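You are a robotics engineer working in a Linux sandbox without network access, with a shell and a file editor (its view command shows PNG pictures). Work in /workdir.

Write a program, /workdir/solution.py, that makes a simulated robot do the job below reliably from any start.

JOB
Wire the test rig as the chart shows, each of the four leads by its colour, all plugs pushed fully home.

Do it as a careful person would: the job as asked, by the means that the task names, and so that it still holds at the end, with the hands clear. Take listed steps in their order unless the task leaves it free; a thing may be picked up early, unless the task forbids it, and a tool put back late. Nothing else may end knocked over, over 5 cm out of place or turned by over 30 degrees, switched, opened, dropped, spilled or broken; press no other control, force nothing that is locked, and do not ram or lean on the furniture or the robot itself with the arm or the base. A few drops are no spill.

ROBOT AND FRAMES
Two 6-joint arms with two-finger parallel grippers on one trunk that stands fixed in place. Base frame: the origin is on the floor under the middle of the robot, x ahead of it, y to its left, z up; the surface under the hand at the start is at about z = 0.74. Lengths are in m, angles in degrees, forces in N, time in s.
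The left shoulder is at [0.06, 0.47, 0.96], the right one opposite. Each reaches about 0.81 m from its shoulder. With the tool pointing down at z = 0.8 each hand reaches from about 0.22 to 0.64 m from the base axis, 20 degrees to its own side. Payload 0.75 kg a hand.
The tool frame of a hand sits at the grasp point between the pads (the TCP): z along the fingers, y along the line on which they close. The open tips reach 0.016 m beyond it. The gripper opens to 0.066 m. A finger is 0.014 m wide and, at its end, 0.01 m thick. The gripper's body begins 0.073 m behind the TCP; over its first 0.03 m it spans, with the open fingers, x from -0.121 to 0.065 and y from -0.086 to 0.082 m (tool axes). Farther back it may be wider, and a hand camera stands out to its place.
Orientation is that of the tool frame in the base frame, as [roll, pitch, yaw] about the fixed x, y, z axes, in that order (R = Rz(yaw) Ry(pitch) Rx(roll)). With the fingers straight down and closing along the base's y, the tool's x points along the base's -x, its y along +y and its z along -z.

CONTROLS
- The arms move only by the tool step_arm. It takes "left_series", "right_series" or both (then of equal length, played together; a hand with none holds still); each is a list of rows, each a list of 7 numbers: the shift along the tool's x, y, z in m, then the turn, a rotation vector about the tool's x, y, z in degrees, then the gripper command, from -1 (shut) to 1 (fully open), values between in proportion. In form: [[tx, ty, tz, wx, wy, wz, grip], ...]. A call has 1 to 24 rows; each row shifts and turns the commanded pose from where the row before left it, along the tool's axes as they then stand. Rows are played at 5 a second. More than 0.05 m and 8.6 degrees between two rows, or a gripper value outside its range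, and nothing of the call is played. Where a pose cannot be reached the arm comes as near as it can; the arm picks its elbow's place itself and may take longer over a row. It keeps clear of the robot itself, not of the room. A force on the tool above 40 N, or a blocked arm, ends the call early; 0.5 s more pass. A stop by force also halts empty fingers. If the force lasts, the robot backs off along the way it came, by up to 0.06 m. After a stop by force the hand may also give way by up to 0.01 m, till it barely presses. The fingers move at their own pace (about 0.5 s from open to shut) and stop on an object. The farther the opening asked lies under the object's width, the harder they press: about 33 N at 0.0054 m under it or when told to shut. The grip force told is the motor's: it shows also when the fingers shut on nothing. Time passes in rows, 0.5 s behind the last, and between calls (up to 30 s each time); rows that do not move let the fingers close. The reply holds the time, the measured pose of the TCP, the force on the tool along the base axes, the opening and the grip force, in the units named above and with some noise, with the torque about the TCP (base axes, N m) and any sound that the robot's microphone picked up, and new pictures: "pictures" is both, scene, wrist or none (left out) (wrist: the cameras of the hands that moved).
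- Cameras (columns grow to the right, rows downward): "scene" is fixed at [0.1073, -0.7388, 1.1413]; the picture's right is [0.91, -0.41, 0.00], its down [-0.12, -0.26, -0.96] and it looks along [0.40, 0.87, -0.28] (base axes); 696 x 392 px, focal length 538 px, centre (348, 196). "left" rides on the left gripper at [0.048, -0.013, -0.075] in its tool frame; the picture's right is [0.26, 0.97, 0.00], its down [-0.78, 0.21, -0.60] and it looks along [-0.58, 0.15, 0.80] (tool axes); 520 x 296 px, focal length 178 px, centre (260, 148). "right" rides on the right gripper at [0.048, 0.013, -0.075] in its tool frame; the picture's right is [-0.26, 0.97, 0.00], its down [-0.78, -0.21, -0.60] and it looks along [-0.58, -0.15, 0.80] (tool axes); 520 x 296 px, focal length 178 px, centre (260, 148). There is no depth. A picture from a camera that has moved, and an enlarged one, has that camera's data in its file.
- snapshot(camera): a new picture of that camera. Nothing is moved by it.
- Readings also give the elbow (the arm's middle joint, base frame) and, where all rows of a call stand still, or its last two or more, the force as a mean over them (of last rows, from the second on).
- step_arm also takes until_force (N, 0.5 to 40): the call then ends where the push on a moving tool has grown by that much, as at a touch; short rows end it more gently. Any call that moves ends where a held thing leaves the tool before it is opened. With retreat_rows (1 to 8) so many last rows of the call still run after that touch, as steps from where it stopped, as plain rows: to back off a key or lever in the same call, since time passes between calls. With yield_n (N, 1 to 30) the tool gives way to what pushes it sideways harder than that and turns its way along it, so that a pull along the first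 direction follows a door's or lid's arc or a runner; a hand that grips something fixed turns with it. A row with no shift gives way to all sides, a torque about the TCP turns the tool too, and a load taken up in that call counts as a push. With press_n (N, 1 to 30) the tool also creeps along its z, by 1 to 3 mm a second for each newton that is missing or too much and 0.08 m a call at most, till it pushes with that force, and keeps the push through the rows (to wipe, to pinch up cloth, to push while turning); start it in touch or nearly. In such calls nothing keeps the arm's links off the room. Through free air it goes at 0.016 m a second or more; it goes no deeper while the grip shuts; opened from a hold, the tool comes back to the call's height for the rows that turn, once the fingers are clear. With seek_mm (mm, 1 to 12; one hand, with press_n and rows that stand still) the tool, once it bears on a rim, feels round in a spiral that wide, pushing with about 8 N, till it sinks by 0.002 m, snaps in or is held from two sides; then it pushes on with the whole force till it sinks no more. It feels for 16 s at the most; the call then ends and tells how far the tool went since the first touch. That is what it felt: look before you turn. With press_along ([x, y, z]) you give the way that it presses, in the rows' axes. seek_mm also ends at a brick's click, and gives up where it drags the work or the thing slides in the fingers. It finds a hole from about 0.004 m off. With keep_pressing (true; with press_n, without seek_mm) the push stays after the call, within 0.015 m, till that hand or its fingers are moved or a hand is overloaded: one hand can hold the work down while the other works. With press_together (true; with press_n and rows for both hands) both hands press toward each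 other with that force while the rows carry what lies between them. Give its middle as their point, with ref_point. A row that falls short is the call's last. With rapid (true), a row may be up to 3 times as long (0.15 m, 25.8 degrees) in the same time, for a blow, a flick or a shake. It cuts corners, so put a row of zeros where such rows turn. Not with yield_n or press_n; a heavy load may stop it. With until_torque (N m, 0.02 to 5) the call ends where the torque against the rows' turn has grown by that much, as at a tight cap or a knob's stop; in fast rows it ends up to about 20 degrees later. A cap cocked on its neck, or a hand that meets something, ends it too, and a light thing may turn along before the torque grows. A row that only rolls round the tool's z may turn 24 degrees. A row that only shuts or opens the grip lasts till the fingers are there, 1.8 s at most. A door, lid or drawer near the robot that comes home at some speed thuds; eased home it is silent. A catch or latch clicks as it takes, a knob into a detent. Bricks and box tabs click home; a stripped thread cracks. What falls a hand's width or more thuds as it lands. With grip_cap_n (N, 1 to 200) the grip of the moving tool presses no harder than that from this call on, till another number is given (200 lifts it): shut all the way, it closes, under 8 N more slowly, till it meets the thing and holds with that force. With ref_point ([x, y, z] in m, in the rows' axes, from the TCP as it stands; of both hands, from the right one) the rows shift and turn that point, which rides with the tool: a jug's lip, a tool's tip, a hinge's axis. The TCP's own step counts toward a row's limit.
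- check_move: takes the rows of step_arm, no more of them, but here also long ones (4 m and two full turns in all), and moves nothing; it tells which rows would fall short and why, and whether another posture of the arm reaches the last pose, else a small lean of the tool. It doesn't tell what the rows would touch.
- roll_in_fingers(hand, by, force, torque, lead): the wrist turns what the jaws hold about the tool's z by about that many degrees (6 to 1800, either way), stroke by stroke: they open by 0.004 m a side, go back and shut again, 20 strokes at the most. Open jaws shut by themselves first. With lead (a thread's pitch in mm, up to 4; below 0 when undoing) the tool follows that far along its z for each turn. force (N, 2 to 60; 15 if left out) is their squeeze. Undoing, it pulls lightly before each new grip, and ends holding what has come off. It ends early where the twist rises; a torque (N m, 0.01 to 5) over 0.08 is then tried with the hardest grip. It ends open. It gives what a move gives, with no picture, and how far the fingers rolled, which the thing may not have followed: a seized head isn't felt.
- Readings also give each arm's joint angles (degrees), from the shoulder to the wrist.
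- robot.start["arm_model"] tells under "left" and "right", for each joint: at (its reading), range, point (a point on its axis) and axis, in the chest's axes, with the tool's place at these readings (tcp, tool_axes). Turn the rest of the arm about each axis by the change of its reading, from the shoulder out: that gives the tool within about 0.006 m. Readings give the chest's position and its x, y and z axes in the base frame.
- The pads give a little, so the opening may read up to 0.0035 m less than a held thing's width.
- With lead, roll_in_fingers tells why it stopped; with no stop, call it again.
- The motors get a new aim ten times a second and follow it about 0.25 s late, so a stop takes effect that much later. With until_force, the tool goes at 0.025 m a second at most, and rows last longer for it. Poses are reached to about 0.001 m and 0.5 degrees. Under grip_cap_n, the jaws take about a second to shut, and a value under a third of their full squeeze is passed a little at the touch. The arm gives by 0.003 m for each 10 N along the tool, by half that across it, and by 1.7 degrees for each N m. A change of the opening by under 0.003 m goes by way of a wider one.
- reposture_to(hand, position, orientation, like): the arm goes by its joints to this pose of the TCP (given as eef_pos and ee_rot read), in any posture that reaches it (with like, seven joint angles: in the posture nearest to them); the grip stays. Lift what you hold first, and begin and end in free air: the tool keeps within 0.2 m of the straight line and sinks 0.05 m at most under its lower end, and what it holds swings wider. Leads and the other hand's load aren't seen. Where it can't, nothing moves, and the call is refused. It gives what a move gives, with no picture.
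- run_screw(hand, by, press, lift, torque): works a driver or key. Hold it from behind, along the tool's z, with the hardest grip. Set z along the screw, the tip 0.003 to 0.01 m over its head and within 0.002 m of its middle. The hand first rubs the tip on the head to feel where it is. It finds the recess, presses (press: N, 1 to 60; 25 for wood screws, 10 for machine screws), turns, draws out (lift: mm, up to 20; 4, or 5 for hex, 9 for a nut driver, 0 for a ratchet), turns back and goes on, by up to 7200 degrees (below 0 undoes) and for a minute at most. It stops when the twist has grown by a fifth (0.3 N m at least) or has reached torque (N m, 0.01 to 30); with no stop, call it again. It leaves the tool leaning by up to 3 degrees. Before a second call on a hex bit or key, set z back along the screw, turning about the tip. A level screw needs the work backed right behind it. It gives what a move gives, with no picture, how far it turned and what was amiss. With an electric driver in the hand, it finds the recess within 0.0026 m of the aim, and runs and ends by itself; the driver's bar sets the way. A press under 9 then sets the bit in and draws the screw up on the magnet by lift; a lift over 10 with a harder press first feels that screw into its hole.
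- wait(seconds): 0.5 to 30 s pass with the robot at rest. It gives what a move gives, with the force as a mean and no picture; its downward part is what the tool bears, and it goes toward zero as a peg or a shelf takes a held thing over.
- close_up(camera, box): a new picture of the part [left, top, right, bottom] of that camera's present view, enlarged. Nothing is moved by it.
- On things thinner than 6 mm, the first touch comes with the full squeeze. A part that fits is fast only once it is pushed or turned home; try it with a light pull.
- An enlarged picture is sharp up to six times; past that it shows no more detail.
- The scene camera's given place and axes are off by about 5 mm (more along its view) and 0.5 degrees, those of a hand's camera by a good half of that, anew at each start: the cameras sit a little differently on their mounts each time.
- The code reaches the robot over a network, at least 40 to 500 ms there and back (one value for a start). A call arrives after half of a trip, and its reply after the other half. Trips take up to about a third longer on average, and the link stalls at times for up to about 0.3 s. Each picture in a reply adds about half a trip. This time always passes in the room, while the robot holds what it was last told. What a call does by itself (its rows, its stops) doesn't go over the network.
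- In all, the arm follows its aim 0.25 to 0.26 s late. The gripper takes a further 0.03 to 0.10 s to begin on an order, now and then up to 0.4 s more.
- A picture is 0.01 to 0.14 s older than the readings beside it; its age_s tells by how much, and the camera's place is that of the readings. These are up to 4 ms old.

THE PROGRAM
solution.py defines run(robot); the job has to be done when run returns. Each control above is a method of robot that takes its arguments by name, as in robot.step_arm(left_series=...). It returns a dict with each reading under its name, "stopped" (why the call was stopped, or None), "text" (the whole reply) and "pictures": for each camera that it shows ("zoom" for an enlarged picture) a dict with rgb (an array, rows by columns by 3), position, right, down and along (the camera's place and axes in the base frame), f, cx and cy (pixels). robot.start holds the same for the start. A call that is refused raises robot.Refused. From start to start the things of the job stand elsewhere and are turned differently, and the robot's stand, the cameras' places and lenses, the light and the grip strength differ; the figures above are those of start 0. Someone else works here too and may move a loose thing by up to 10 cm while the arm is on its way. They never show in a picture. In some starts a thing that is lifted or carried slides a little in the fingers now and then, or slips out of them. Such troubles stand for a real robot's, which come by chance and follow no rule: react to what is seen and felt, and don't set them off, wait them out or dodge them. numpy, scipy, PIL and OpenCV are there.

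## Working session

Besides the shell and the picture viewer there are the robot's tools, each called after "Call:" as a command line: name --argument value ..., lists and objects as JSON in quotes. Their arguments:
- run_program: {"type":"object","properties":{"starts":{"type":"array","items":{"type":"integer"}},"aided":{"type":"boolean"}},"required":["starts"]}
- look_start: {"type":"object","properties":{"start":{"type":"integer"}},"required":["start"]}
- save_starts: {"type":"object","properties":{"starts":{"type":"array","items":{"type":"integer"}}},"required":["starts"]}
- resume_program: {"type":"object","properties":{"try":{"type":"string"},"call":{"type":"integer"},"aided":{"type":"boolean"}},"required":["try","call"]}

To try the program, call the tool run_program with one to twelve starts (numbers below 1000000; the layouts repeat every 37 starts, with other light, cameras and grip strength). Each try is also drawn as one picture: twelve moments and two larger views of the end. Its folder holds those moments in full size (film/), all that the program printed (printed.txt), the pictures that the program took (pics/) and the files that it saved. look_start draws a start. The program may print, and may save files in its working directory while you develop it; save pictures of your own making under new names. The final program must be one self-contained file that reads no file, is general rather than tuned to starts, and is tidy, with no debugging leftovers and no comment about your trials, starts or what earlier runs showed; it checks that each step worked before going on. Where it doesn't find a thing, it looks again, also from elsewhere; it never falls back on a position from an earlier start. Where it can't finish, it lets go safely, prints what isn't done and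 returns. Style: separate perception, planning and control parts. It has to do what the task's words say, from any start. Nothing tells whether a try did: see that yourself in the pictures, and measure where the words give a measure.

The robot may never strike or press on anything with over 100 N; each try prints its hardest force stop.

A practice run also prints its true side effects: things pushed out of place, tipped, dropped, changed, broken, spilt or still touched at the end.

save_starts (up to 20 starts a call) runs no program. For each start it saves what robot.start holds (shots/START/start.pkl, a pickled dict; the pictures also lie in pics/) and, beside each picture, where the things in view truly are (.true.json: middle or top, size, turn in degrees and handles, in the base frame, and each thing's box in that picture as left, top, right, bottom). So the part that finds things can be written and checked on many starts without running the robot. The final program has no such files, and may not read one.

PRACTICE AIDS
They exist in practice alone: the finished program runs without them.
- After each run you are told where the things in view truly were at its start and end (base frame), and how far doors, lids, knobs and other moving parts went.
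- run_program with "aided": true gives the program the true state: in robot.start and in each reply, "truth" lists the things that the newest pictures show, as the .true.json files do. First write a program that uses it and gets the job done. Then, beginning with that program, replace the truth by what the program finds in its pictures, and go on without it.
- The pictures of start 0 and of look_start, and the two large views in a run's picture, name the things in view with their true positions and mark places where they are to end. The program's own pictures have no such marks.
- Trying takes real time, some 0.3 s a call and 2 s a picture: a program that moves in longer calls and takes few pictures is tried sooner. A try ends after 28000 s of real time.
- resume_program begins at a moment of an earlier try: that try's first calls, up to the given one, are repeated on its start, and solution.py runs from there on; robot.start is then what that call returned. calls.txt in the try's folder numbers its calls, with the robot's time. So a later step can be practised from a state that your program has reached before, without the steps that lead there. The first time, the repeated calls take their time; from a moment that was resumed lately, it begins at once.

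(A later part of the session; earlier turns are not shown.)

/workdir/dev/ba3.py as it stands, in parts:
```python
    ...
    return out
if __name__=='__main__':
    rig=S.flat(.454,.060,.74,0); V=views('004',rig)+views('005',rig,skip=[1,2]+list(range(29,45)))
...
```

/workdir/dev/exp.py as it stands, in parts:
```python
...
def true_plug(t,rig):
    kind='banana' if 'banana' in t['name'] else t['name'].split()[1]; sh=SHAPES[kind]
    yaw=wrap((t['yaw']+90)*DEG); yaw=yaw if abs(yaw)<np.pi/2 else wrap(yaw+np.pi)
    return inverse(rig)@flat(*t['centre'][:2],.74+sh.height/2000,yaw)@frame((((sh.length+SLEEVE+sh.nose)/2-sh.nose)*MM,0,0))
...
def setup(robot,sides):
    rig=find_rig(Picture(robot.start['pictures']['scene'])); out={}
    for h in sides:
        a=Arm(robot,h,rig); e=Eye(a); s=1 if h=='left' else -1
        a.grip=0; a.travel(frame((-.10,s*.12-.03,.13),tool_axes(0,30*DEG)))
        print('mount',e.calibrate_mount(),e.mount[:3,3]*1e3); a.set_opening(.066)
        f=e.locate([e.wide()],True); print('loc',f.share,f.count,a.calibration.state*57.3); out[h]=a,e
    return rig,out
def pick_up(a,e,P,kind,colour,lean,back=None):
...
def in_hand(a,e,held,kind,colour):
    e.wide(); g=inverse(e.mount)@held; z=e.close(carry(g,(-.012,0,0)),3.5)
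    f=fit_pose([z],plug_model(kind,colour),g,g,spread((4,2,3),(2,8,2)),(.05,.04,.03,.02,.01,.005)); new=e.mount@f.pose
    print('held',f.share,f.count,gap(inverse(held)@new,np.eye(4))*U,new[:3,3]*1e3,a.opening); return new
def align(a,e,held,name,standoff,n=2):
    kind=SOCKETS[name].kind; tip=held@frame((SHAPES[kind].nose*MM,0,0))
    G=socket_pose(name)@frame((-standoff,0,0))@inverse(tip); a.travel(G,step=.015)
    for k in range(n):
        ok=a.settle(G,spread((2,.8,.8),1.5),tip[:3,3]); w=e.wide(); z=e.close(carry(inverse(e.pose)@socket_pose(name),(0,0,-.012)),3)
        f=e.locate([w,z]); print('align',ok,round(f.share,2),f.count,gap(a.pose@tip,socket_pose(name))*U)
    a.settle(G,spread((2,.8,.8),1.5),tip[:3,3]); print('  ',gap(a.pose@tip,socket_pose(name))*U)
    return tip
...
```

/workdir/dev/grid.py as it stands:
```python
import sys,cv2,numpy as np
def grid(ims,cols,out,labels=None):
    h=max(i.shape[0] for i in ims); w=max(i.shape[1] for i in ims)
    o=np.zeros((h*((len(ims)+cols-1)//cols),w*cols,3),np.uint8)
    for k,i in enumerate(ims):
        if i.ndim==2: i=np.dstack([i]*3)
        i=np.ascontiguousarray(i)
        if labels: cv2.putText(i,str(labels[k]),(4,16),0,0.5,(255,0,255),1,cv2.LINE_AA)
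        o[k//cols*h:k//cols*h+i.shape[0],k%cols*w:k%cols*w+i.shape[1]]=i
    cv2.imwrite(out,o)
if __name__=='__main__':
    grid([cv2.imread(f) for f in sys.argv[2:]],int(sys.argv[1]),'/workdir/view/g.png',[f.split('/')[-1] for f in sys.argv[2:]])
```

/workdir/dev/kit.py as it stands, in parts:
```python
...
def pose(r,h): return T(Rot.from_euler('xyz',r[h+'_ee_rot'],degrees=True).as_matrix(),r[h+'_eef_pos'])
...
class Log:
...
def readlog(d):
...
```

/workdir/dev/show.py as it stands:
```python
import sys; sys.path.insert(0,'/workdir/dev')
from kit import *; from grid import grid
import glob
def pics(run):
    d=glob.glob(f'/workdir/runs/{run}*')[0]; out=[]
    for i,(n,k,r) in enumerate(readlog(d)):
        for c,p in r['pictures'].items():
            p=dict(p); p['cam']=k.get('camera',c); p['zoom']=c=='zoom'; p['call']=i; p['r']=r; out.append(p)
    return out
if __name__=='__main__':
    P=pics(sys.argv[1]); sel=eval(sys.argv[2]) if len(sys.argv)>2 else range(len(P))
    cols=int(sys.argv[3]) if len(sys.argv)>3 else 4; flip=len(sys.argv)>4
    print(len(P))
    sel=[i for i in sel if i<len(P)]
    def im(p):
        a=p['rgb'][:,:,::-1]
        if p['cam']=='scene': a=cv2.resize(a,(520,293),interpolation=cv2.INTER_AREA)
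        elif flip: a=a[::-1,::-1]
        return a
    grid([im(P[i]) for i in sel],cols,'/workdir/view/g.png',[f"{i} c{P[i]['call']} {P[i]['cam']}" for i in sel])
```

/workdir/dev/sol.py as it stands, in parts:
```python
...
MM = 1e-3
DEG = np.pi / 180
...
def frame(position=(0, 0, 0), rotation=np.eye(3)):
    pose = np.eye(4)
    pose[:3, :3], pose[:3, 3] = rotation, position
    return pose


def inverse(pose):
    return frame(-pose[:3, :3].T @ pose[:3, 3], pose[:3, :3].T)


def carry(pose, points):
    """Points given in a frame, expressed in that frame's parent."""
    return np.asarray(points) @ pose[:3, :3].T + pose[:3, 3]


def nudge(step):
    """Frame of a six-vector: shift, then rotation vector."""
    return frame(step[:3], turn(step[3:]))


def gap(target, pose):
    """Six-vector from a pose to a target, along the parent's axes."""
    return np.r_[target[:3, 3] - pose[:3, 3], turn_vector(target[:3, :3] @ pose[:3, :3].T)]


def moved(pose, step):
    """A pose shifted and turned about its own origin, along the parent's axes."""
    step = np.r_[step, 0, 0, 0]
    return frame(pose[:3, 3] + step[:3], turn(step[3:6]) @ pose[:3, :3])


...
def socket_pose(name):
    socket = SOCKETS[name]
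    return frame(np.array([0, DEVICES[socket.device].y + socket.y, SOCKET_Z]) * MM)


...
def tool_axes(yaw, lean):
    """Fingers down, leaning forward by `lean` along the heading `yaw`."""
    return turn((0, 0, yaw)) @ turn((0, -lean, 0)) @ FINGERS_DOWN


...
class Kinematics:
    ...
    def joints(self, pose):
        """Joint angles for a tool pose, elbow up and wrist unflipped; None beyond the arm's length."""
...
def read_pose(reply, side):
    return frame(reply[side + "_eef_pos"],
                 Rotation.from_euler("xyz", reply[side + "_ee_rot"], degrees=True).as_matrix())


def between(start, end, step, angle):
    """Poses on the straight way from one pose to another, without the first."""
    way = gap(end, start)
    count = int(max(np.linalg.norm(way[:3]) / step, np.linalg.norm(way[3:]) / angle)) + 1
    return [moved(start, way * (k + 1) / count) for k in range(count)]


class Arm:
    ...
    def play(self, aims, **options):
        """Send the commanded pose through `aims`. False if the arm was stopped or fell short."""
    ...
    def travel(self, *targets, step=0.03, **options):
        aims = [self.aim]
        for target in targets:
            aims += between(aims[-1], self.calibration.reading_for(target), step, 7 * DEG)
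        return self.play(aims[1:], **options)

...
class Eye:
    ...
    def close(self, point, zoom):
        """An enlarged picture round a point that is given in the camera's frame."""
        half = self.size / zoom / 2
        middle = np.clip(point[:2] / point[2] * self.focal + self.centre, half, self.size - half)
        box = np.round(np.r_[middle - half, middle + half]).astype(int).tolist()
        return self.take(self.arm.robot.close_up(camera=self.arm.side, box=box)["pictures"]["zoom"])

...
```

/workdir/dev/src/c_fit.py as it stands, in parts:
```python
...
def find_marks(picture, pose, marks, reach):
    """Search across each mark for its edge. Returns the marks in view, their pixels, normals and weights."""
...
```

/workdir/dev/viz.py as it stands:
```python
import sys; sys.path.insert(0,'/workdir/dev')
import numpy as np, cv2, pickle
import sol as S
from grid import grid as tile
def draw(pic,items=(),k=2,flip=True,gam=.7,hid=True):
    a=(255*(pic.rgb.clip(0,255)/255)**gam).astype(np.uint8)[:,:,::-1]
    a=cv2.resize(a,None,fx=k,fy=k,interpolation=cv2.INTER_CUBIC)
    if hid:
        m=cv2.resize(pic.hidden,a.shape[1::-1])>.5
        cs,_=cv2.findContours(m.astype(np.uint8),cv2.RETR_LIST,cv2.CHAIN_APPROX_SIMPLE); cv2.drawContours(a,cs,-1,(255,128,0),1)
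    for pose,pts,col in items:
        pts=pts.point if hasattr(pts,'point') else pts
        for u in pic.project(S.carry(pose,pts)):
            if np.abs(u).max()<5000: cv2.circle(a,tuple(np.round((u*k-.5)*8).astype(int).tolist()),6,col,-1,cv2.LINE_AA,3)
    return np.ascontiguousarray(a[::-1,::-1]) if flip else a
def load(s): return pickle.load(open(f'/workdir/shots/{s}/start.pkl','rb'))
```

View /workdir/view/g.png

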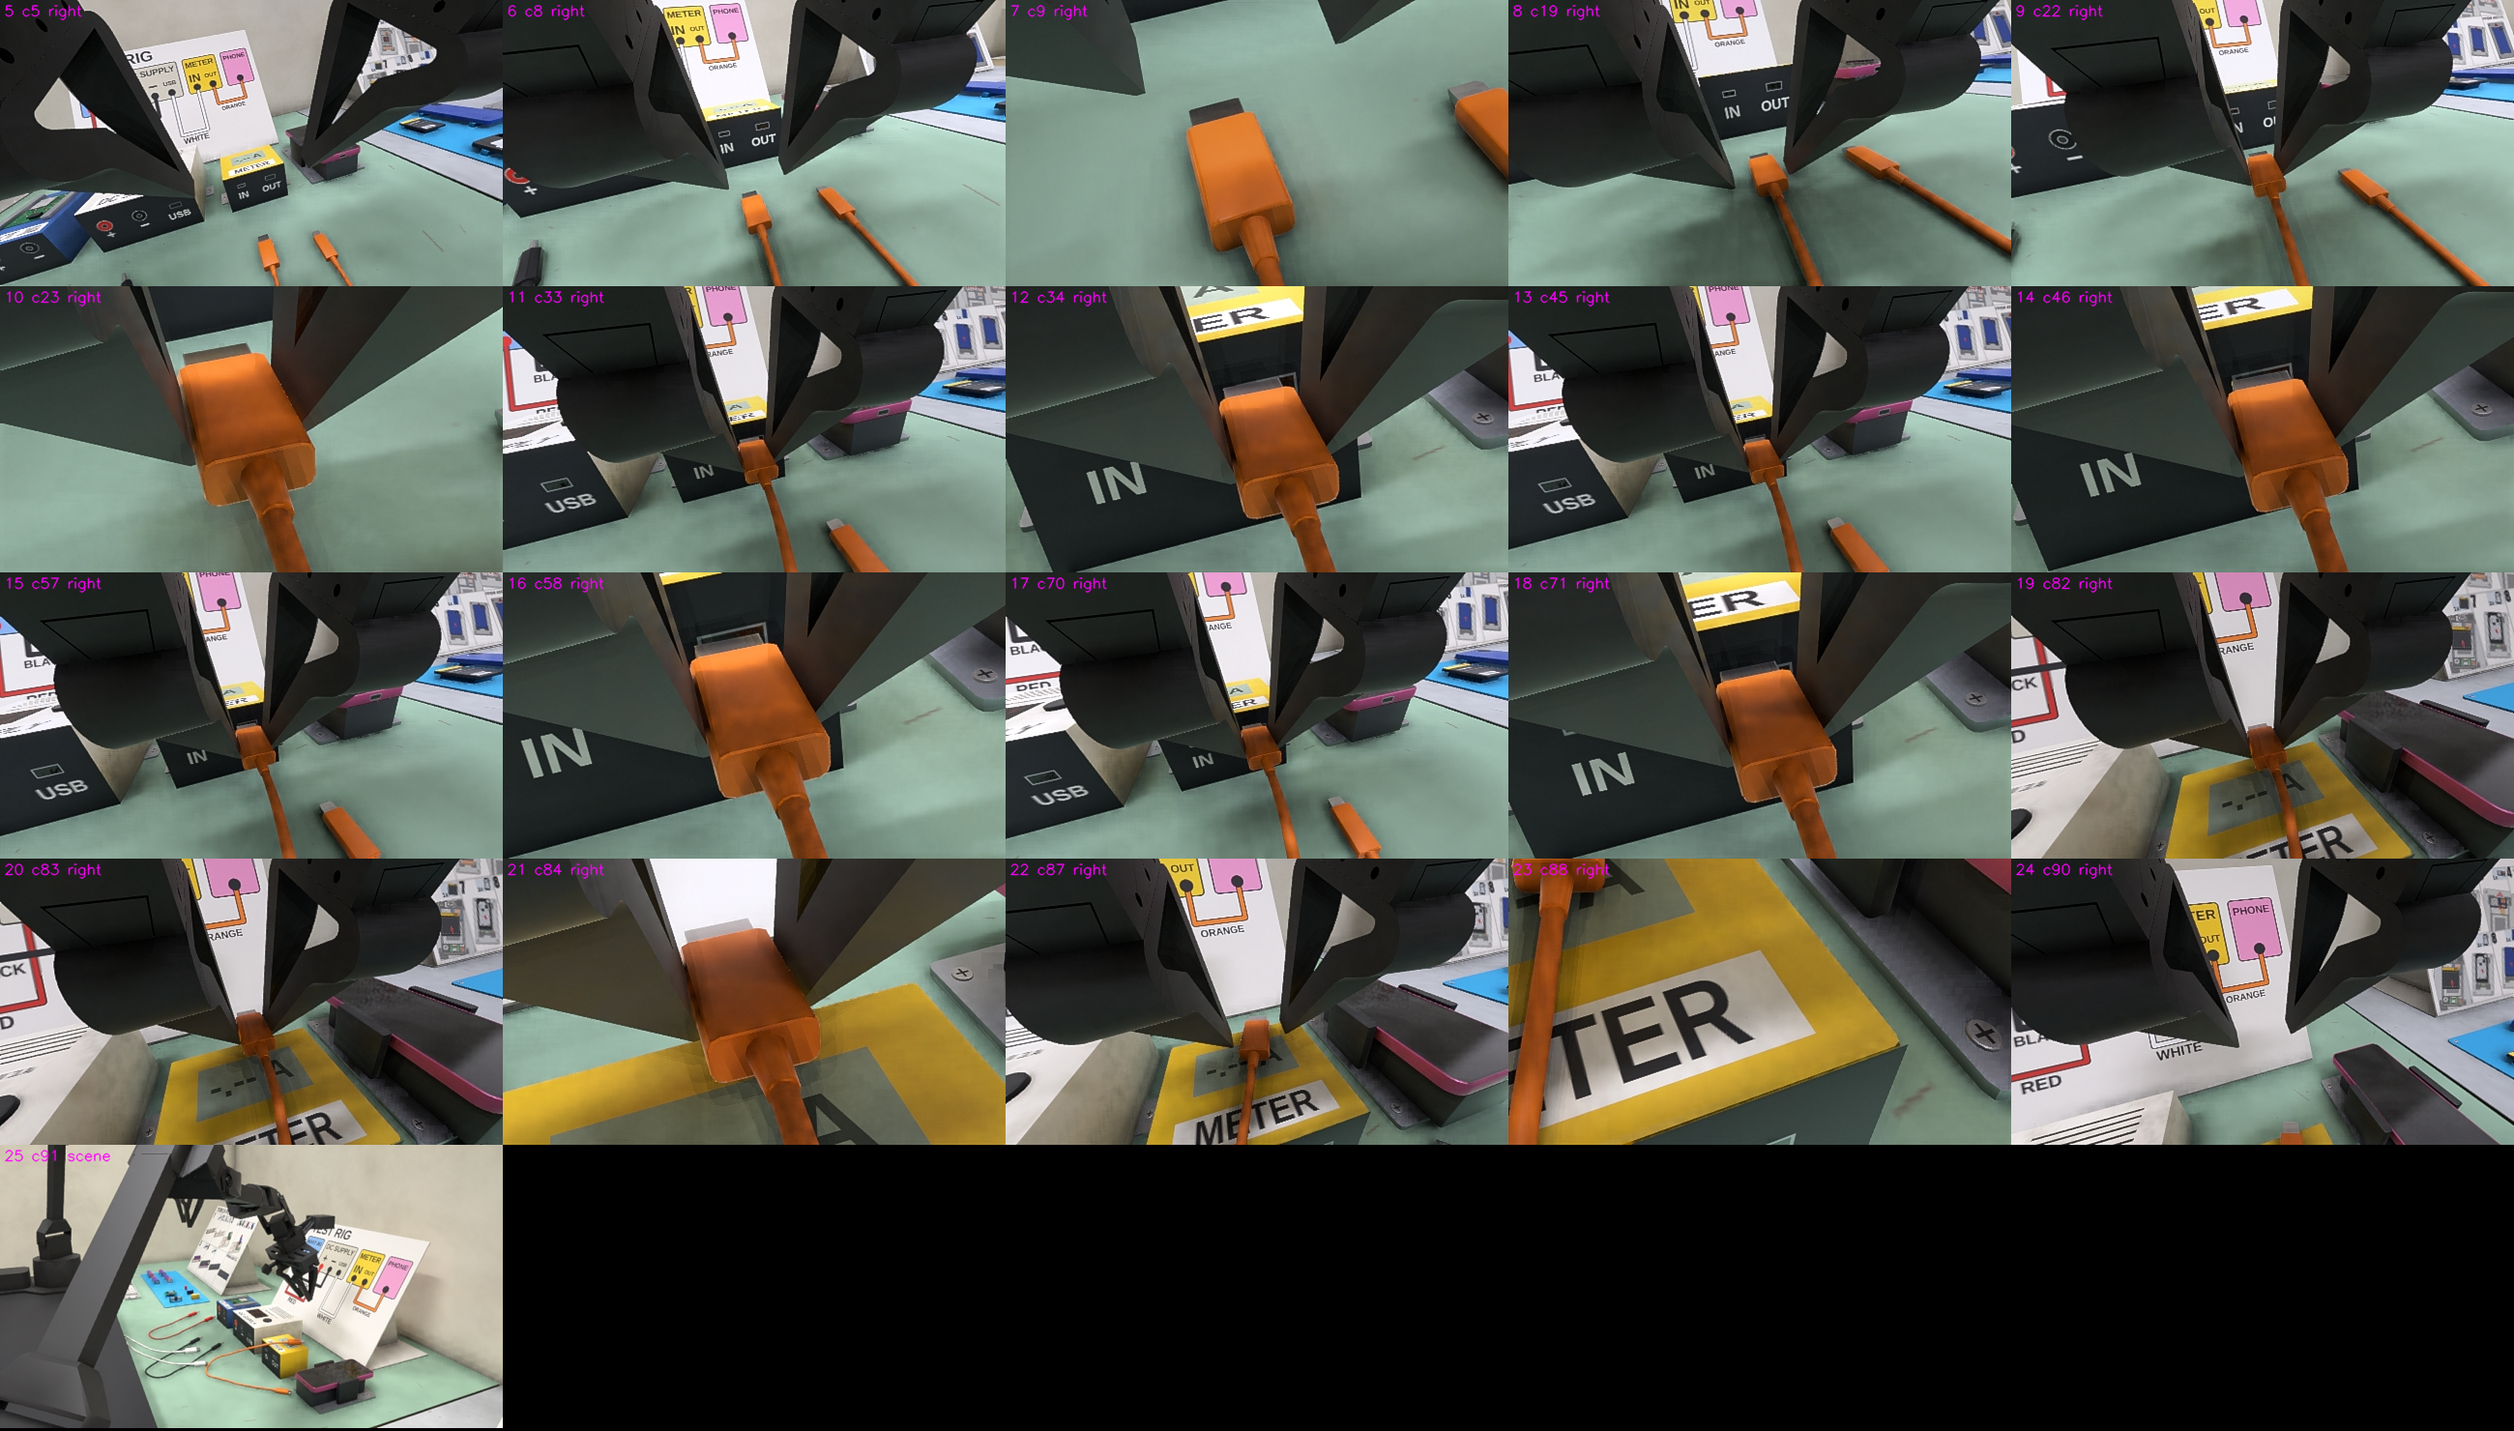

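```bash
cd /workdir; sed -n '1,3p;78,84p' runs/007_start0/calls.txt | cut -c1-200; cat >> dev/kit.py <<'E'
class Replay:
    """serves the first n calls from an earlier log, then the live robot"""
    def __init__(s,robot,run,n,quiet=False):
        import glob
        s.log=readlog(glob.glob(f'/workdir/runs/{run}*')[0]); s.r=robot; s.start=s.log[0][2]; s.i=0; s.N=n; s.Refused=getattr(robot,'Refused',RuntimeError); s.quiet=quiet
    def __getattr__(s,n):
        def f(**k):
            s.i+=1
            if s.i>s.N:
                if s.r is None: raise SystemExit
                return getattr(s.r,n)(**k)
            ln,lk,r=s.log[s.i]
            same=ln==n and set(lk)==set(k) and all(np.shape(lk[a])==np.shape(k[a]) and (np.allclose(lk[a],k[a],atol=2e-4) if not isinstance(k[a],str) else lk[a]==k[a]) for a in k)
            if not same and not s.quiet: print('REPLAY differs',s.i,ln,n); s.quiet=True
            return r
        return f
E
cat > solution.py <<'E'
import sys; sys.path.insert(0,'/workdir/dev')
from exp import *
def run(robot):
    robot=kit.Log(kit.Replay(robot,'007',80)); tr=robot.start['truth']; tr=tr['things'] if isinstance(tr,dict) else tr
    rig,o=setup(robot,['right']); a,e=o['right']
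    P=true_plug([t for t in tr if t['name']=='orange wide plug'][0],rig)
    held=pick_up(a,e,P,'wide','orange',30*DEG); name='METER OUT'
    tip=align(a,e,held,name,.008); held=in_hand(a,e,held,'wide','orange'); tip=align(a,e,held,name,.003,1)
    print('N',robot.n,gap(a.aim,a.reading)*U)
    for k in range(16):
        a.play([moved(a.aim,(.002,0,0))]); print(k,gap(a.pose@tip,socket_pose(name))*U,gap(a.aim,a.reading)*U,a.reply['right_contact_force'],a.reply['stopped'])
        if k%3==2: e.close(carry(inverse(e.mount)@tip,(-.012,0,0)),3.5)
E
```

```text
1 2.6 s step_arm
2 2.9 s close_up
3 3.5 s close_up
78 81.6 s step_arm
79 82.6 s step_arm
80 83.6 s step_arm
81 98.4 s step_arm
82 99.4 s step_arm
83 100.6 s step_arm
84 101.0 s close_up
```

Call:
resume_program --try "007_start0" --call 80 --aided true

```text
start 0: the program ran to its end; ended at 101 s after 21 calls; force stops 1, the hardest at 40 N; side effects: rig orange lead a is still touched; picture: runs/008_start0/film.png
truly, at the start (base frame, m): red test lead middle [0.322, 0.224, 0.743]; red banana plug middle [0.403, 0.304, 0.745], turned -62.0 degrees; red banana plug middle [0.433, 0.247, 0.745], turned -62.0 degrees; black test lead middle [0.28, 0.035, 0.743]; black banana plug middle [0.355, 0.121, 0.745], turned -58.0 degrees; black banana plug middle [0.391, 0.067, 0.745], turned -57.0 degrees; white test lead middle [0.229, 0.05, 0.775]; white wide plug middle [0.325, 0.071, 0.744], turned -98.0 degrees; white narrow plug middle [0.323, 0.0, 0.744], turned -101.0 degrees; orange test lead middle [0.269, -0.094, 0.742]; orange wide plug middle [0.381, -0.074, 0.744], turned -91.0 degrees; orange narrow plug middle [0.369, -0.13, 0.743], turned -90.0 degrees; black contact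 bar middle [0.385, 0.44, 0.751], turned -90.0 degrees; yellow torch module middle [0.45, 0.44, 0.751], turned -90.0 degrees; small mid-frame middle [0.371, -0.436, 0.754], turned -90.0 degrees; green charger board middle [0.385, 0.51, 0.755], turned -90.0 degrees
truly, at the end (base frame, m): red test lead middle [0.322, 0.224, 0.743]; red banana plug middle [0.403, 0.304, 0.745], turned -62.0 degrees; red banana plug middle [0.433, 0.247, 0.745], turned -62.0 degrees; black test lead middle [0.28, 0.035, 0.743]; black banana plug middle [0.355, 0.121, 0.745], turned -58.0 degrees; black banana plug middle [0.391, 0.067, 0.745], turned -57.0 degrees; white test lead middle [0.23, 0.051, 0.774]; white wide plug middle [0.327, 0.071, 0.744], turned -99.0 degrees; white narrow plug middle [0.325, 0.0, 0.744], turned -102.0 degrees; orange test lead middle [0.315, -0.101, 0.756]; orange wide plug middle [0.434, -0.102, 0.785], turned -91.0 degrees; orange narrow plug middle [0.398, -0.142, 0.743], turned -90.0 degrees; wiring chart middle [0.717, 0.034, 0.873], turned -89.0 degrees; yellow-banded battery middle [0.517, -0.436, 0.753], turned -90.0 degrees; black contact bar middle [0.385, 0.44, 0.751], turned -90.0 degrees; yellow torch module middle [0.45, 0.44, 0.751], turned -90.0 degrees
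-0.3 10.7  0.3 -0.1 -0.1] -0.0052 [-2.7, -2.8, 3.0]
 down [ 1.   0.5  7.4  0.3 -0.1 -0.2] -0.0049 [-2.6, -2.9, 2.7]
 down [ 0.5  0.2  4.6  0.2 -0.1  0.1] -0.0051 [-2.2, -3.8, 2.2]
 down [-0.5 -0.3  1.6  0.2 -0.1  0.1] -0.0052 [-1.9, -3.1, 2.4]
 down [-1.4  0.4 -2.1  0.2 -0.1  0.1] -0.0045 [-2.1, -3.6, 2.6]
 down [-0.6  1.3 -2.8  0.4  0.   0. ] -0.0068 [-4.1, -5.0, 5.2]
 down [-0.5  1.7 -2.9  0.3 -0.1 -0.1] -0.0097 [-7.0, -8.0, 10.2]
shut 0.0153 33.4 [ 1.7  1.5 -3.   0.5 -0.2  0.1]
held 0.6666666666666666 28 [ 0.9  1.1  0.4  0.5 -0.3 -0.2] [-5.8 -0.5 18.3] 0.0153
align True 0.81 287 [-7.   1.8  1.   0.1 -0.   0.5]
align False 0.8 282 [-7.4 -1.2  0.2 -0.1  0.   0.1]
   [-9.5 -0.2 -0.   0.   0.2 -0.1]
held 0.5116279069767442 22 [ 1.  -2.1 -1.3  0.2 -4.8  0.1] [-5.9 -2.5 19.8] 0.0152
align False 0.78 275 [-1.3 -2.1 -1.  -0.2 -0.3 -0.5]
   [-3.3 -0.4 -0.1 -0.2  0.  -0.3]
N 80 [ 3.7 -1.9  5.3  0.8 -0.5  0.2]
0 [-1.5 -3.6 -3.5  0.2  0.1 -0.1] [ 3.9  1.5  8.7  0.5 -0.6 -0. ] [0.0, 0.3, -1.4] None
1 [ 1.  -5.3 -4.4  0.1  0.1 -0.1] [ 3.5  3.2  9.7  0.6 -0.6 -0. ] [-1.9, -0.7, -1.0] None
2 [ 1.1 -4.3 -2.1  0.5 -0.1  0.1] [ 5.4  2.3  7.5  0.2 -0.4 -0.2] [-2.6, -2.2, -1.0] None
3 [ 3.7 -3.8 -1.   0.5 -0.  -0. ] [ 4.9  1.8  6.4  0.2 -0.5 -0.1] [-3.9, -2.2, -0.8] None
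4 [ 2.8 -4.2 -0.9  0.5  0.2 -0. ] [ 7.7  2.1  6.2  0.2 -0.7 -0.1] [-6.8, -4.0, -1.3] None
5 [ 2.9 -4.2 -0.4  0.4  0.3 -0.2] [ 9.6  2.   5.7  0.2 -0.8  0.1] [-9.8, -6.8, -1.6] None
6 [ 2.6 -3.4 -0.1  0.4  0.5 -0.1] [11.9  1.2  5.3  0.2 -1.   0. ] [-12.5, -7.6, 1.0] None
7 [ 2.8 -3.4 -0.1  0.3  0.8 -0.3] [13.7  1.1  5.2  0.3 -1.4  0.2] [-16.4, -11.1, 1.4] None
8 [ 2.9 -3.3 -0.2  0.2  0.9 -0.4] [15.6  0.9  5.2  0.4 -1.5  0.3] [-19.7, -13.3, 2.9] None
9 [ 3.  -3.2 -0.6  0.2  1.  -0.4] [17.5  0.8  5.6  0.4 -1.6  0.3] [-22.2, -15.0, 4.3] None
10 [ 3.8 -2.6  0.3  0.1  1.4 -0.4] [18.7  0.1  4.6  0.5 -2.   0.2] [-23.5, -16.3, 4.7] None
11 [ 3.9 -2.5  0.1  0.   1.5 -0.6] [20.6 -0.1  4.8  0.6 -2.1  0.5] [-28.7, -18.5, 6.7] None
12 [ 3.7 -2.5 -1.1 -0.3  1.7 -0.6] [22.8 -0.2  5.9  0.9 -2.3  0.5] [-31.1, -21.1, 8.3] None
13 [ 1.9 -3.2 -2.5 -0.4  2.1 -1. ] [0. 0. 0. 0. 0. 0.] [-0.7, 0.1, 0.8] stopped in row 1 (right hand): the force on the tool passed its limit at 40 N (the readings are from after the stop); the commanded pose is now the measured one
14 [ 1.9 -3.2 -2.6 -0.4  2.1 -1. ] [2.  0.  0.1 0.  0.  0. ] [-4.8, -3.0, 0.4] None
15 [ 1.9 -3.1 -2.6 -0.4  2.1 -0.9] [ 4.   0.   0.1  0.   0.  -0.1] [-7.0, -4.7, 0.4] None
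```

```bash
cd /workdir; python dev/show.py 008 "range(19,30)" 5 f; python - <<'E'
import sys; sys.path.insert(0,'dev')
from exp import *
np.set_printoptions(precision=2,suppress=True,linewidth=190,floatmode='fixed',sign=' ')
L=kit.readlog('runs/008_start0'); k=Kinematics(L[0][2],'right'); aim=read_pose(L[0][2],'right'); q0=None
for i,(n,a,r) in enumerate(L):
    if n!='step_arm': continue
    for row in a['right_series']: aim=aim@nudge(np.r_[row[:3],np.radians(row[3:6])])
    if i>=44 and i<88:
        q=k.joints(read_pose(r,'right'))/DEG; c=k.joints(aim)/DEG
        if q0 is None: q0=q.round(0)
        print(i,'c',c-q0,'q',q-q0,'d',(c-q).round(1),np.array(r['right_joint angles'])[[0,1,3,4,5,6]]-q0 if 0 else '')
print(q0)
E
```

```text
24
44 c [ 0.39  0.44 -0.44 -0.40 -0.05 -0.11] q [ 0.43  0.23 -0.35 -0.29  0.16 -0.42] d [-0.00  0.20 -0.10 -0.10 -0.20  0.30] 
45 c [ 0.39  0.44 -0.44 -0.40 -0.05 -0.11] q [ 0.43  0.25 -0.42 -0.26  0.20 -0.46] d [-0.00  0.20 -0.00 -0.10 -0.30  0.40] 
47 c [ 0.50  0.52 -0.57 -0.41  0.04  0.06] q [ 0.59  0.19 -0.18 -0.83  0.09  0.37] d [-0.10  0.30 -0.40  0.40 -0.10 -0.30] 
48 c [ 0.51  0.64 -0.87 -0.03  0.21 -0.36] q [ 0.55  0.45 -1.01 -0.05  0.34 -0.16] d [-0.00  0.20  0.10  0.00 -0.10 -0.20] 
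49 c [ 0.54  0.59 -0.58 -0.20  0.20 -0.40] q [ 0.78  0.51 -1.22  0.39  1.06 -0.44] d [-0.20  0.10  0.60 -0.60 -0.90  0.00] 
50 c [ 0.40  0.49 -0.15 -0.68 -0.31 -0.24] q [ 0.65  0.32 -1.14  0.25  0.61 -0.75] d [-0.20  0.20  1.00 -0.90 -0.90  0.50] 
51 c [ 0.36  0.52  0.21 -1.07 -0.51  0.14] q [ 0.63  0.37 -1.14  0.18  0.58 -1.22] d [-0.30  0.20  1.40 -1.30 -1.10  1.40] 
52 c [ 0.33  0.53  0.58 -1.41 -0.67  0.85] q [ 0.67  0.31 -0.66 -0.41  0.27 -0.29] d [-0.30  0.20  1.20 -1.00 -0.90  1.10] 
53 c [ 0.27  0.57  0.61 -1.32 -0.64  0.89] q [ 0.68  0.37 -0.77 -0.40  0.52 -0.14] d [-0.40  0.20  1.40 -0.90 -1.20  1.00] 
54 c [ 0.21  0.57  0.73 -1.23 -0.77  0.83] q [ 0.51  0.19  0.02 -0.88  0.12  0.25] d [-0.30  0.40  0.70 -0.40 -0.90  0.60] 
55 c [ 0.26  0.69  0.30 -0.80 -0.63  0.49] q [ 0.48  0.14  0.16 -0.72 -0.26  0.31] d [-0.20  0.50  0.10 -0.10 -0.40  0.20] 
56 c [ 0.34  0.84 -0.23 -0.49 -0.22  0.12] q [ 0.65  0.24 -0.44  0.07  0.35 -0.36] d [-0.30  0.60  0.20 -0.60 -0.60  0.50] 
57 c [ 0.34  0.84 -0.23 -0.49 -0.22  0.12] q [ 0.61  0.13 -0.22 -0.11 -0.00 -0.30] d [-0.30  0.70 -0.00 -0.40 -0.20  0.40] 
59 c [ -1.04   1.55  -5.85   9.64   4.23 -10.61] q [ -0.71   0.49  -5.79   9.51   4.45 -10.71] d [-0.30  1.10 -0.10  0.10 -0.20  0.10] 
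60 c [ -1.41   2.18  -5.45   9.58   3.73 -10.45] q [ -1.01   1.40  -6.38  10.04   4.63 -10.80] d [-0.40  0.80  0.90 -0.50 -0.90  0.30] 
61 c [ -1.58   2.18  -4.63   9.13   3.10 -10.20] q [ -1.38   1.18  -5.65   9.84   4.04 -10.82] d [-0.20  1.00  1.00 -0.70 -0.90  0.60] 
62 c [-1.48  2.32 -4.32  8.83  2.89 -9.94] q [ -1.31   1.47  -5.64   9.66   4.14 -10.72] d [-0.20  0.80  1.30 -0.80 -1.30  0.80] 
63 c [-1.43  2.24 -4.00  8.65  2.60 -9.74] q [ -1.43   1.48  -5.35   9.44   4.02 -10.56] d [-0.00  0.80  1.40 -0.80 -1.40  0.80] 
64 c [-1.30  2.16 -3.87  8.64  2.40 -9.67] q [ -1.27   1.67  -5.41   9.66   3.91 -10.82] d [-0.00  0.50  1.50 -1.00 -1.50  1.20] 
65 c [-1.27  1.93 -3.69  8.46  2.27 -9.41] q [-0.96  1.59 -4.99  9.16  3.76 -9.87] d [-0.30  0.30  1.30 -0.70 -1.50  0.50] 
66 c [-1.47  1.76 -3.81  8.65  2.24 -9.83] q [-0.95  1.59 -4.94  9.14  3.72 -9.83] d [-0.50  0.20  1.10 -0.50 -1.50  0.00] 
67 c [ -1.67   1.59  -3.95   8.85   2.23 -10.28] q [ -1.33   1.36  -4.58   9.42   3.09 -10.60] d [-0.30  0.20  0.60 -0.60 -0.90  0.30] 
68 c [ -1.61   1.59  -4.36   8.86   2.68 -10.18] q [ -1.41   1.34  -4.54   9.57   3.03 -10.89] d [-0.20  0.30  0.20 -0.70 -0.40  0.70] 
69 c [-1.48  1.60 -4.79  8.77  3.16 -9.89] q [-1.22  1.56 -5.01  8.95  3.64 -9.96] d [-0.30  0.00  0.20 -0.20 -0.50  0.10] 
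70 c [-1.48  1.60 -4.79  8.77  3.16 -9.89] q [ -1.22   1.57  -5.08   8.98   3.69 -10.00] d [-0.30  0.00  0.30 -0.20 -0.50  0.10] 
72 c [ -1.41   1.43  -4.81   9.18   3.18 -10.34] q [ -1.27   1.57  -5.32   9.07   3.93 -10.28] d [-0.10 -0.10  0.50  0.10 -0.70 -0.10] 
73 c [ -1.31   1.27  -4.67   9.54   3.04 -10.59] q [ -1.23   1.53  -5.15   9.80   3.43 -10.66] d [-0.10 -0.30  0.50 -0.30 -0.40  0.10] 
74 c [ -1.22   1.13  -4.64   9.38   3.24 -10.56] q [ -1.24   1.52  -5.15   9.95   3.42 -10.87] d [ 0.00 -0.40  0.50 -0.60 -0.20  0.30] 
75 c [ -1.14   1.00  -4.62   9.11   3.45 -10.40] q [ -0.95   1.49  -5.10   9.20   3.74 -10.13] d [-0.20 -0.50  0.50 -0.10 -0.30 -0.30] 
76 c [ -1.25   0.90  -4.64   9.37   3.43 -10.75] q [ -0.99   1.50  -5.20   9.61   3.93 -10.88] d [-0.30 -0.60  0.60 -0.20 -0.50  0.10] 
77 c [ -1.34   0.79  -4.58   9.34   3.28 -10.57] q [ -0.99   1.50  -5.20   9.61   3.93 -10.88] d [-0.30 -0.70  0.60 -0.30 -0.60  0.30] 
78 c [ -1.42   0.68  -4.52   9.31   3.14 -10.39] q [ -0.96   1.46  -5.15   9.51   3.87 -10.40] d [-0.50 -0.80  0.60 -0.20 -0.70  0.00] 
79 c [ -1.54   0.60  -4.50   9.35   3.03 -10.56] q [ -1.02   1.47  -5.19   9.52   3.91 -10.39] d [-0.50 -0.90  0.70 -0.20 -0.90 -0.20] 
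80 c [ -1.60   0.51  -4.45   9.39   2.89 -10.73] q [ -1.04   1.45  -5.19   9.53   3.91 -10.42] d [-0.60 -0.90  0.70 -0.10 -1.00 -0.30] 
81 c [ -1.79   0.70  -4.83   9.51   2.98 -11.05] q [ -1.61   1.42  -4.37   9.53   2.62 -10.76] d [-0.20 -0.70 -0.50 -0.00  0.40 -0.30] 
82 c [ -1.98   0.90  -5.21   9.63   3.06 -11.37] q [ -1.94   1.61  -4.49   9.49   2.53 -11.01] d [-0.00 -0.70 -0.70  0.10  0.50 -0.40] 
83 c [ -2.17   1.10  -5.60   9.76   3.15 -11.70] q [ -1.92   1.27  -4.29   9.48   2.21 -11.03] d [-0.20 -0.20 -1.30  0.30  0.90 -0.70] 
85 c [ -2.35   1.30  -5.99   9.88   3.24 -12.02] q [ -2.14   1.48  -5.00   9.89   2.63 -11.61] d [-0.20 -0.20 -1.00 -0.00  0.60 -0.40] 
86 c [ -2.54   1.50  -6.38  10.00   3.34 -12.34] q [ -2.15   1.37  -4.90  10.17   2.71 -11.83] d [-0.40  0.10 -1.50 -0.20  0.60 -0.50] 
87 c [ -2.72   1.70  -6.77  10.13   3.43 -12.66] q [ -2.16   1.39  -5.09  10.36   2.96 -11.86] d [-0.60  0.30 -1.70 -0.20  0.50 -0.80] 
[ 53.00  37.00  93.00 -39.00  41.00  82.00]
```

View /workdir/view/g.png

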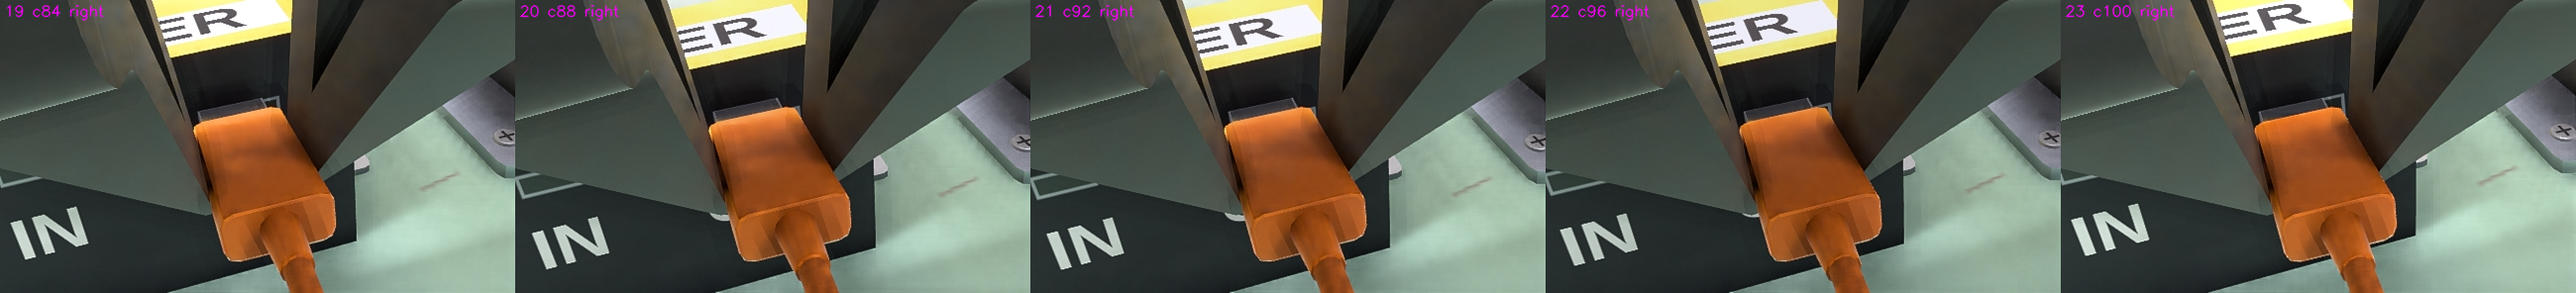

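```bash
cd /workdir; cat > dev/replay.py <<'E'
"""offline replay of solution.py on a log with overlays of every fit: replay.py RUN 'sel' [k]"""
import sys; sys.path.insert(0,'/workdir/dev'); sys.path.insert(0,'/workdir')
from viz import *
import kit,os
FITS=[]
orig=S.fit_pose
def hook(pictures,model,pivot,guess,doubt,reaches,start=None):
    f=orig(pictures,model,pivot,guess,doubt,reaches,start); FITS.append((pictures,model,guess,f,R.i)); return f
S.fit_pose=hook
def overlay(i,k=2):
    ps,model,guess,f,n=FITS[i]; out=[]
    for p in ps:
        mk,tg,nr,w=S.find_marks(p,f.pose,model(p,f.pose),3)
        a=draw(p,[(guess,model(p,guess),(255,255,0)),(f.pose,model(p,f.pose),(0,0,255))],k=k,flip=False)
        for u in tg[w>.2]: cv2.circle(a,tuple(np.round((u*k-.5)*8).astype(int).tolist()),6,(0,255,0),-1,cv2.LINE_AA,3)
        a=np.ascontiguousarray(a[::-1,::-1]); cv2.putText(a,f'fit{i} c{n} {f.share:.2f} {f.count}',(4,16),0,.6,(255,0,255),1); out.append(a)
    return out
if __name__=='__main__':
    R=kit.Replay(None,sys.argv[1],10**6); R.N=len(R.log)-1
    kit.Log=lambda r:R; kit.Replay=lambda *a,**k:R; R.n=0
    import solution
    try: solution.run(R)
    except SystemExit: pass
    print([(i,f[4]) for i,f in enumerate(FITS)])
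    tile([a for i in eval(sys.argv[2]) for a in overlay(i)],2,'/workdir/view/g.png')
E
python dev/replay.py 008 "[6,9,10]" | tail -1
```

```text
[(0, 0), (1, 2), (2, 3), (3, 5), (4, 8), (5, 9), (6, 23), (7, 34), (8, 46), (9, 58), (10, 71)]
```

View /workdir/view/g.png

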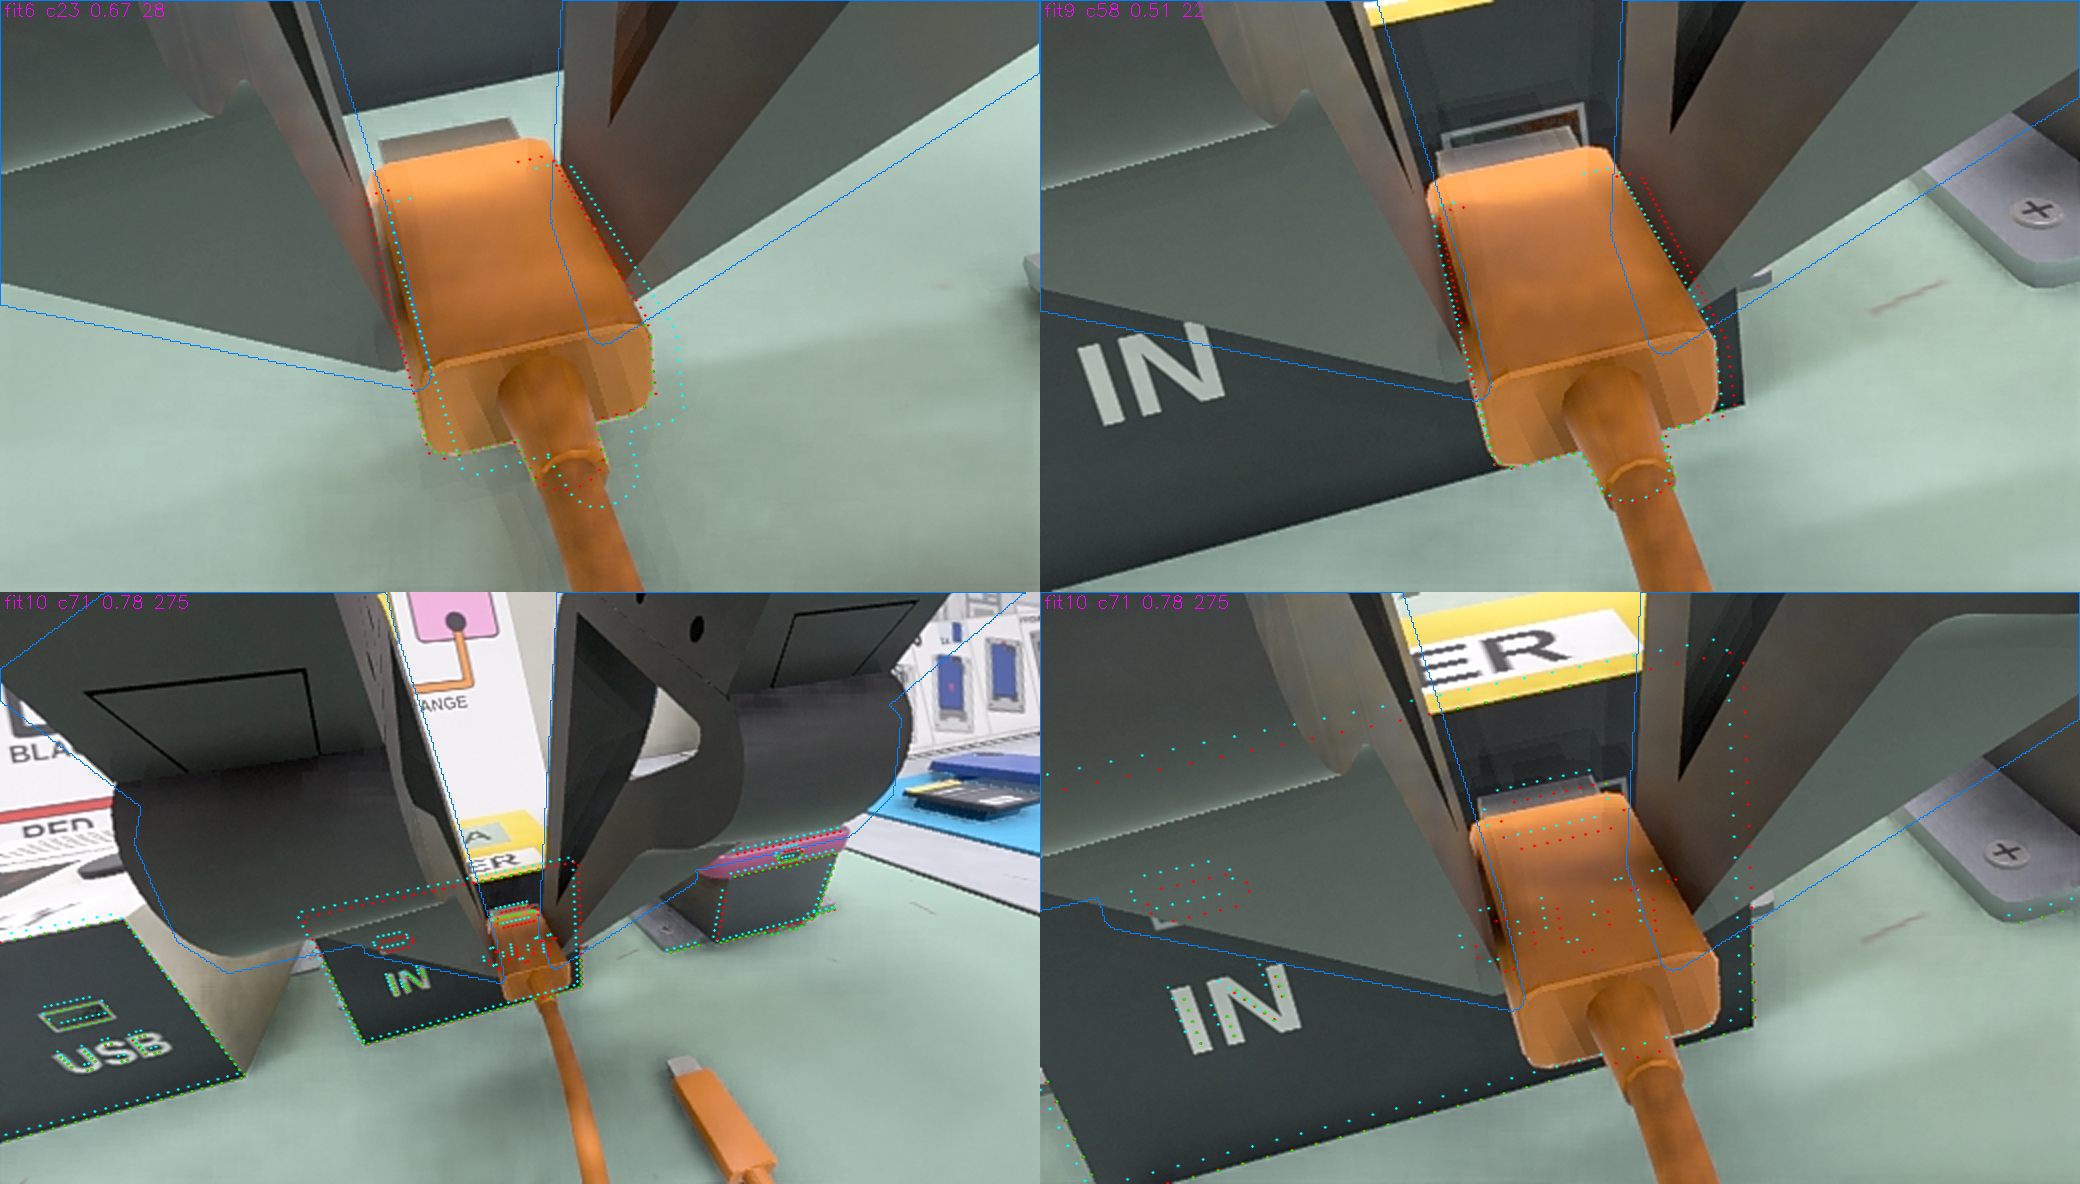

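```bash
cd /workdir; cat > solution.py <<'E'
import sys; sys.path.insert(0,'/workdir/dev')
from exp import *
def run(robot):
    robot=kit.Log(robot)
    rig,o=setup(robot,['right']); a,e=o['right']
    a.travel(frame((-.07,-.146,.07),tool_axes(0,30*DEG)))
    def st(d):
        a.play([moved(a.aim,np.array(d)*MM)],pictures='wrist')
    for k in range(3): st((0,0,0))
    for ax in range(3):
        for s in [1]*7+[-1]*14+[1]*7: st(np.eye(3)[ax]*2*s)
    for k in range(6): st((.02*(-1)**k,0,0))
    for k in range(8):
        a.play([moved(a.aim,(-.02,0,0))]); a.play(between(a.aim,moved(a.aim,(.02,0,0)),.0051 if k<4 else .00101,1),pictures='wrist')
E
```

```text
(no output)
```

Call:
run_program --starts '[0]'

```text
start 0: the program ran to its end; ended at 152 s after 115 calls; force stops 0; side effects: none; picture: runs/009_start0/film.png
truly, at the start (base frame, m): red test lead middle [0.322, 0.224, 0.743]; red banana plug middle [0.403, 0.304, 0.745], turned -62.0 degrees; red banana plug middle [0.433, 0.247, 0.745], turned -62.0 degrees; black test lead middle [0.28, 0.035, 0.743]; black banana plug middle [0.355, 0.121, 0.745], turned -58.0 degrees; black banana plug middle [0.391, 0.067, 0.745], turned -57.0 degrees; white test lead middle [0.229, 0.05, 0.775]; white wide plug middle [0.325, 0.071, 0.744], turned -98.0 degrees; white narrow plug middle [0.323, 0.0, 0.744], turned -101.0 degrees; orange test lead middle [0.269, -0.094, 0.742]; orange wide plug middle [0.381, -0.074, 0.744], turned -91.0 degrees; orange narrow plug middle [0.369, -0.13, 0.743], turned -90.0 degrees; black contact bar middle [0.385, 0.44, 0.751], turned -90.0 degrees; yellow torch module middle [0.45, 0.44, 0.751], turned -90.0 degrees; small mid-frame middle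 [0.371, -0.436, 0.754], turned -90.0 degrees; green charger board middle [0.385, 0.51, 0.755], turned -90.0 degrees
truly, at the end (base frame, m): red test lead middle [0.322, 0.224, 0.743]; red banana plug middle [0.403, 0.304, 0.745], turned -62.0 degrees; red banana plug middle [0.433, 0.247, 0.745], turned -62.0 degrees; black test lead middle [0.28, 0.035, 0.743]; black banana plug middle [0.355, 0.121, 0.745], turned -58.0 degrees; black banana plug middle [0.391, 0.067, 0.745], turned -57.0 degrees; white test lead middle [0.231, 0.051, 0.774]; white wide plug middle [0.328, 0.071, 0.744], turned -99.0 degrees; white narrow plug middle [0.326, 0.0, 0.744], turned -102.0 degrees; orange test lead middle [0.269, -0.094, 0.742]; orange wide plug middle [0.381, -0.074, 0.744], turned -91.0 degrees; orange narrow plug middle [0.369, -0.13, 0.743], turned -90.0 degrees; wiring chart middle [0.717, 0.034, 0.873], turned -89.0 degrees; black contact bar middle [0.385, 0.44, 0.751], turned -90.0 degrees; yellow torch module middle [0.45, 0.44, 0.751], turned -90.0 degrees; yellow-banded battery middle [0.517, -0.436, 0.753], turned -90.0 degrees
mount True [ 47.4  12.4 -77.4]
loc 0.9593220338983051 566 [ 0.5  0.3  0.1 -1.  -3.4  1.5 -0.8 -0.2 -0.1 -0.1 -0.  -0.  -0.   0.4 -0.6  0.1]
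```

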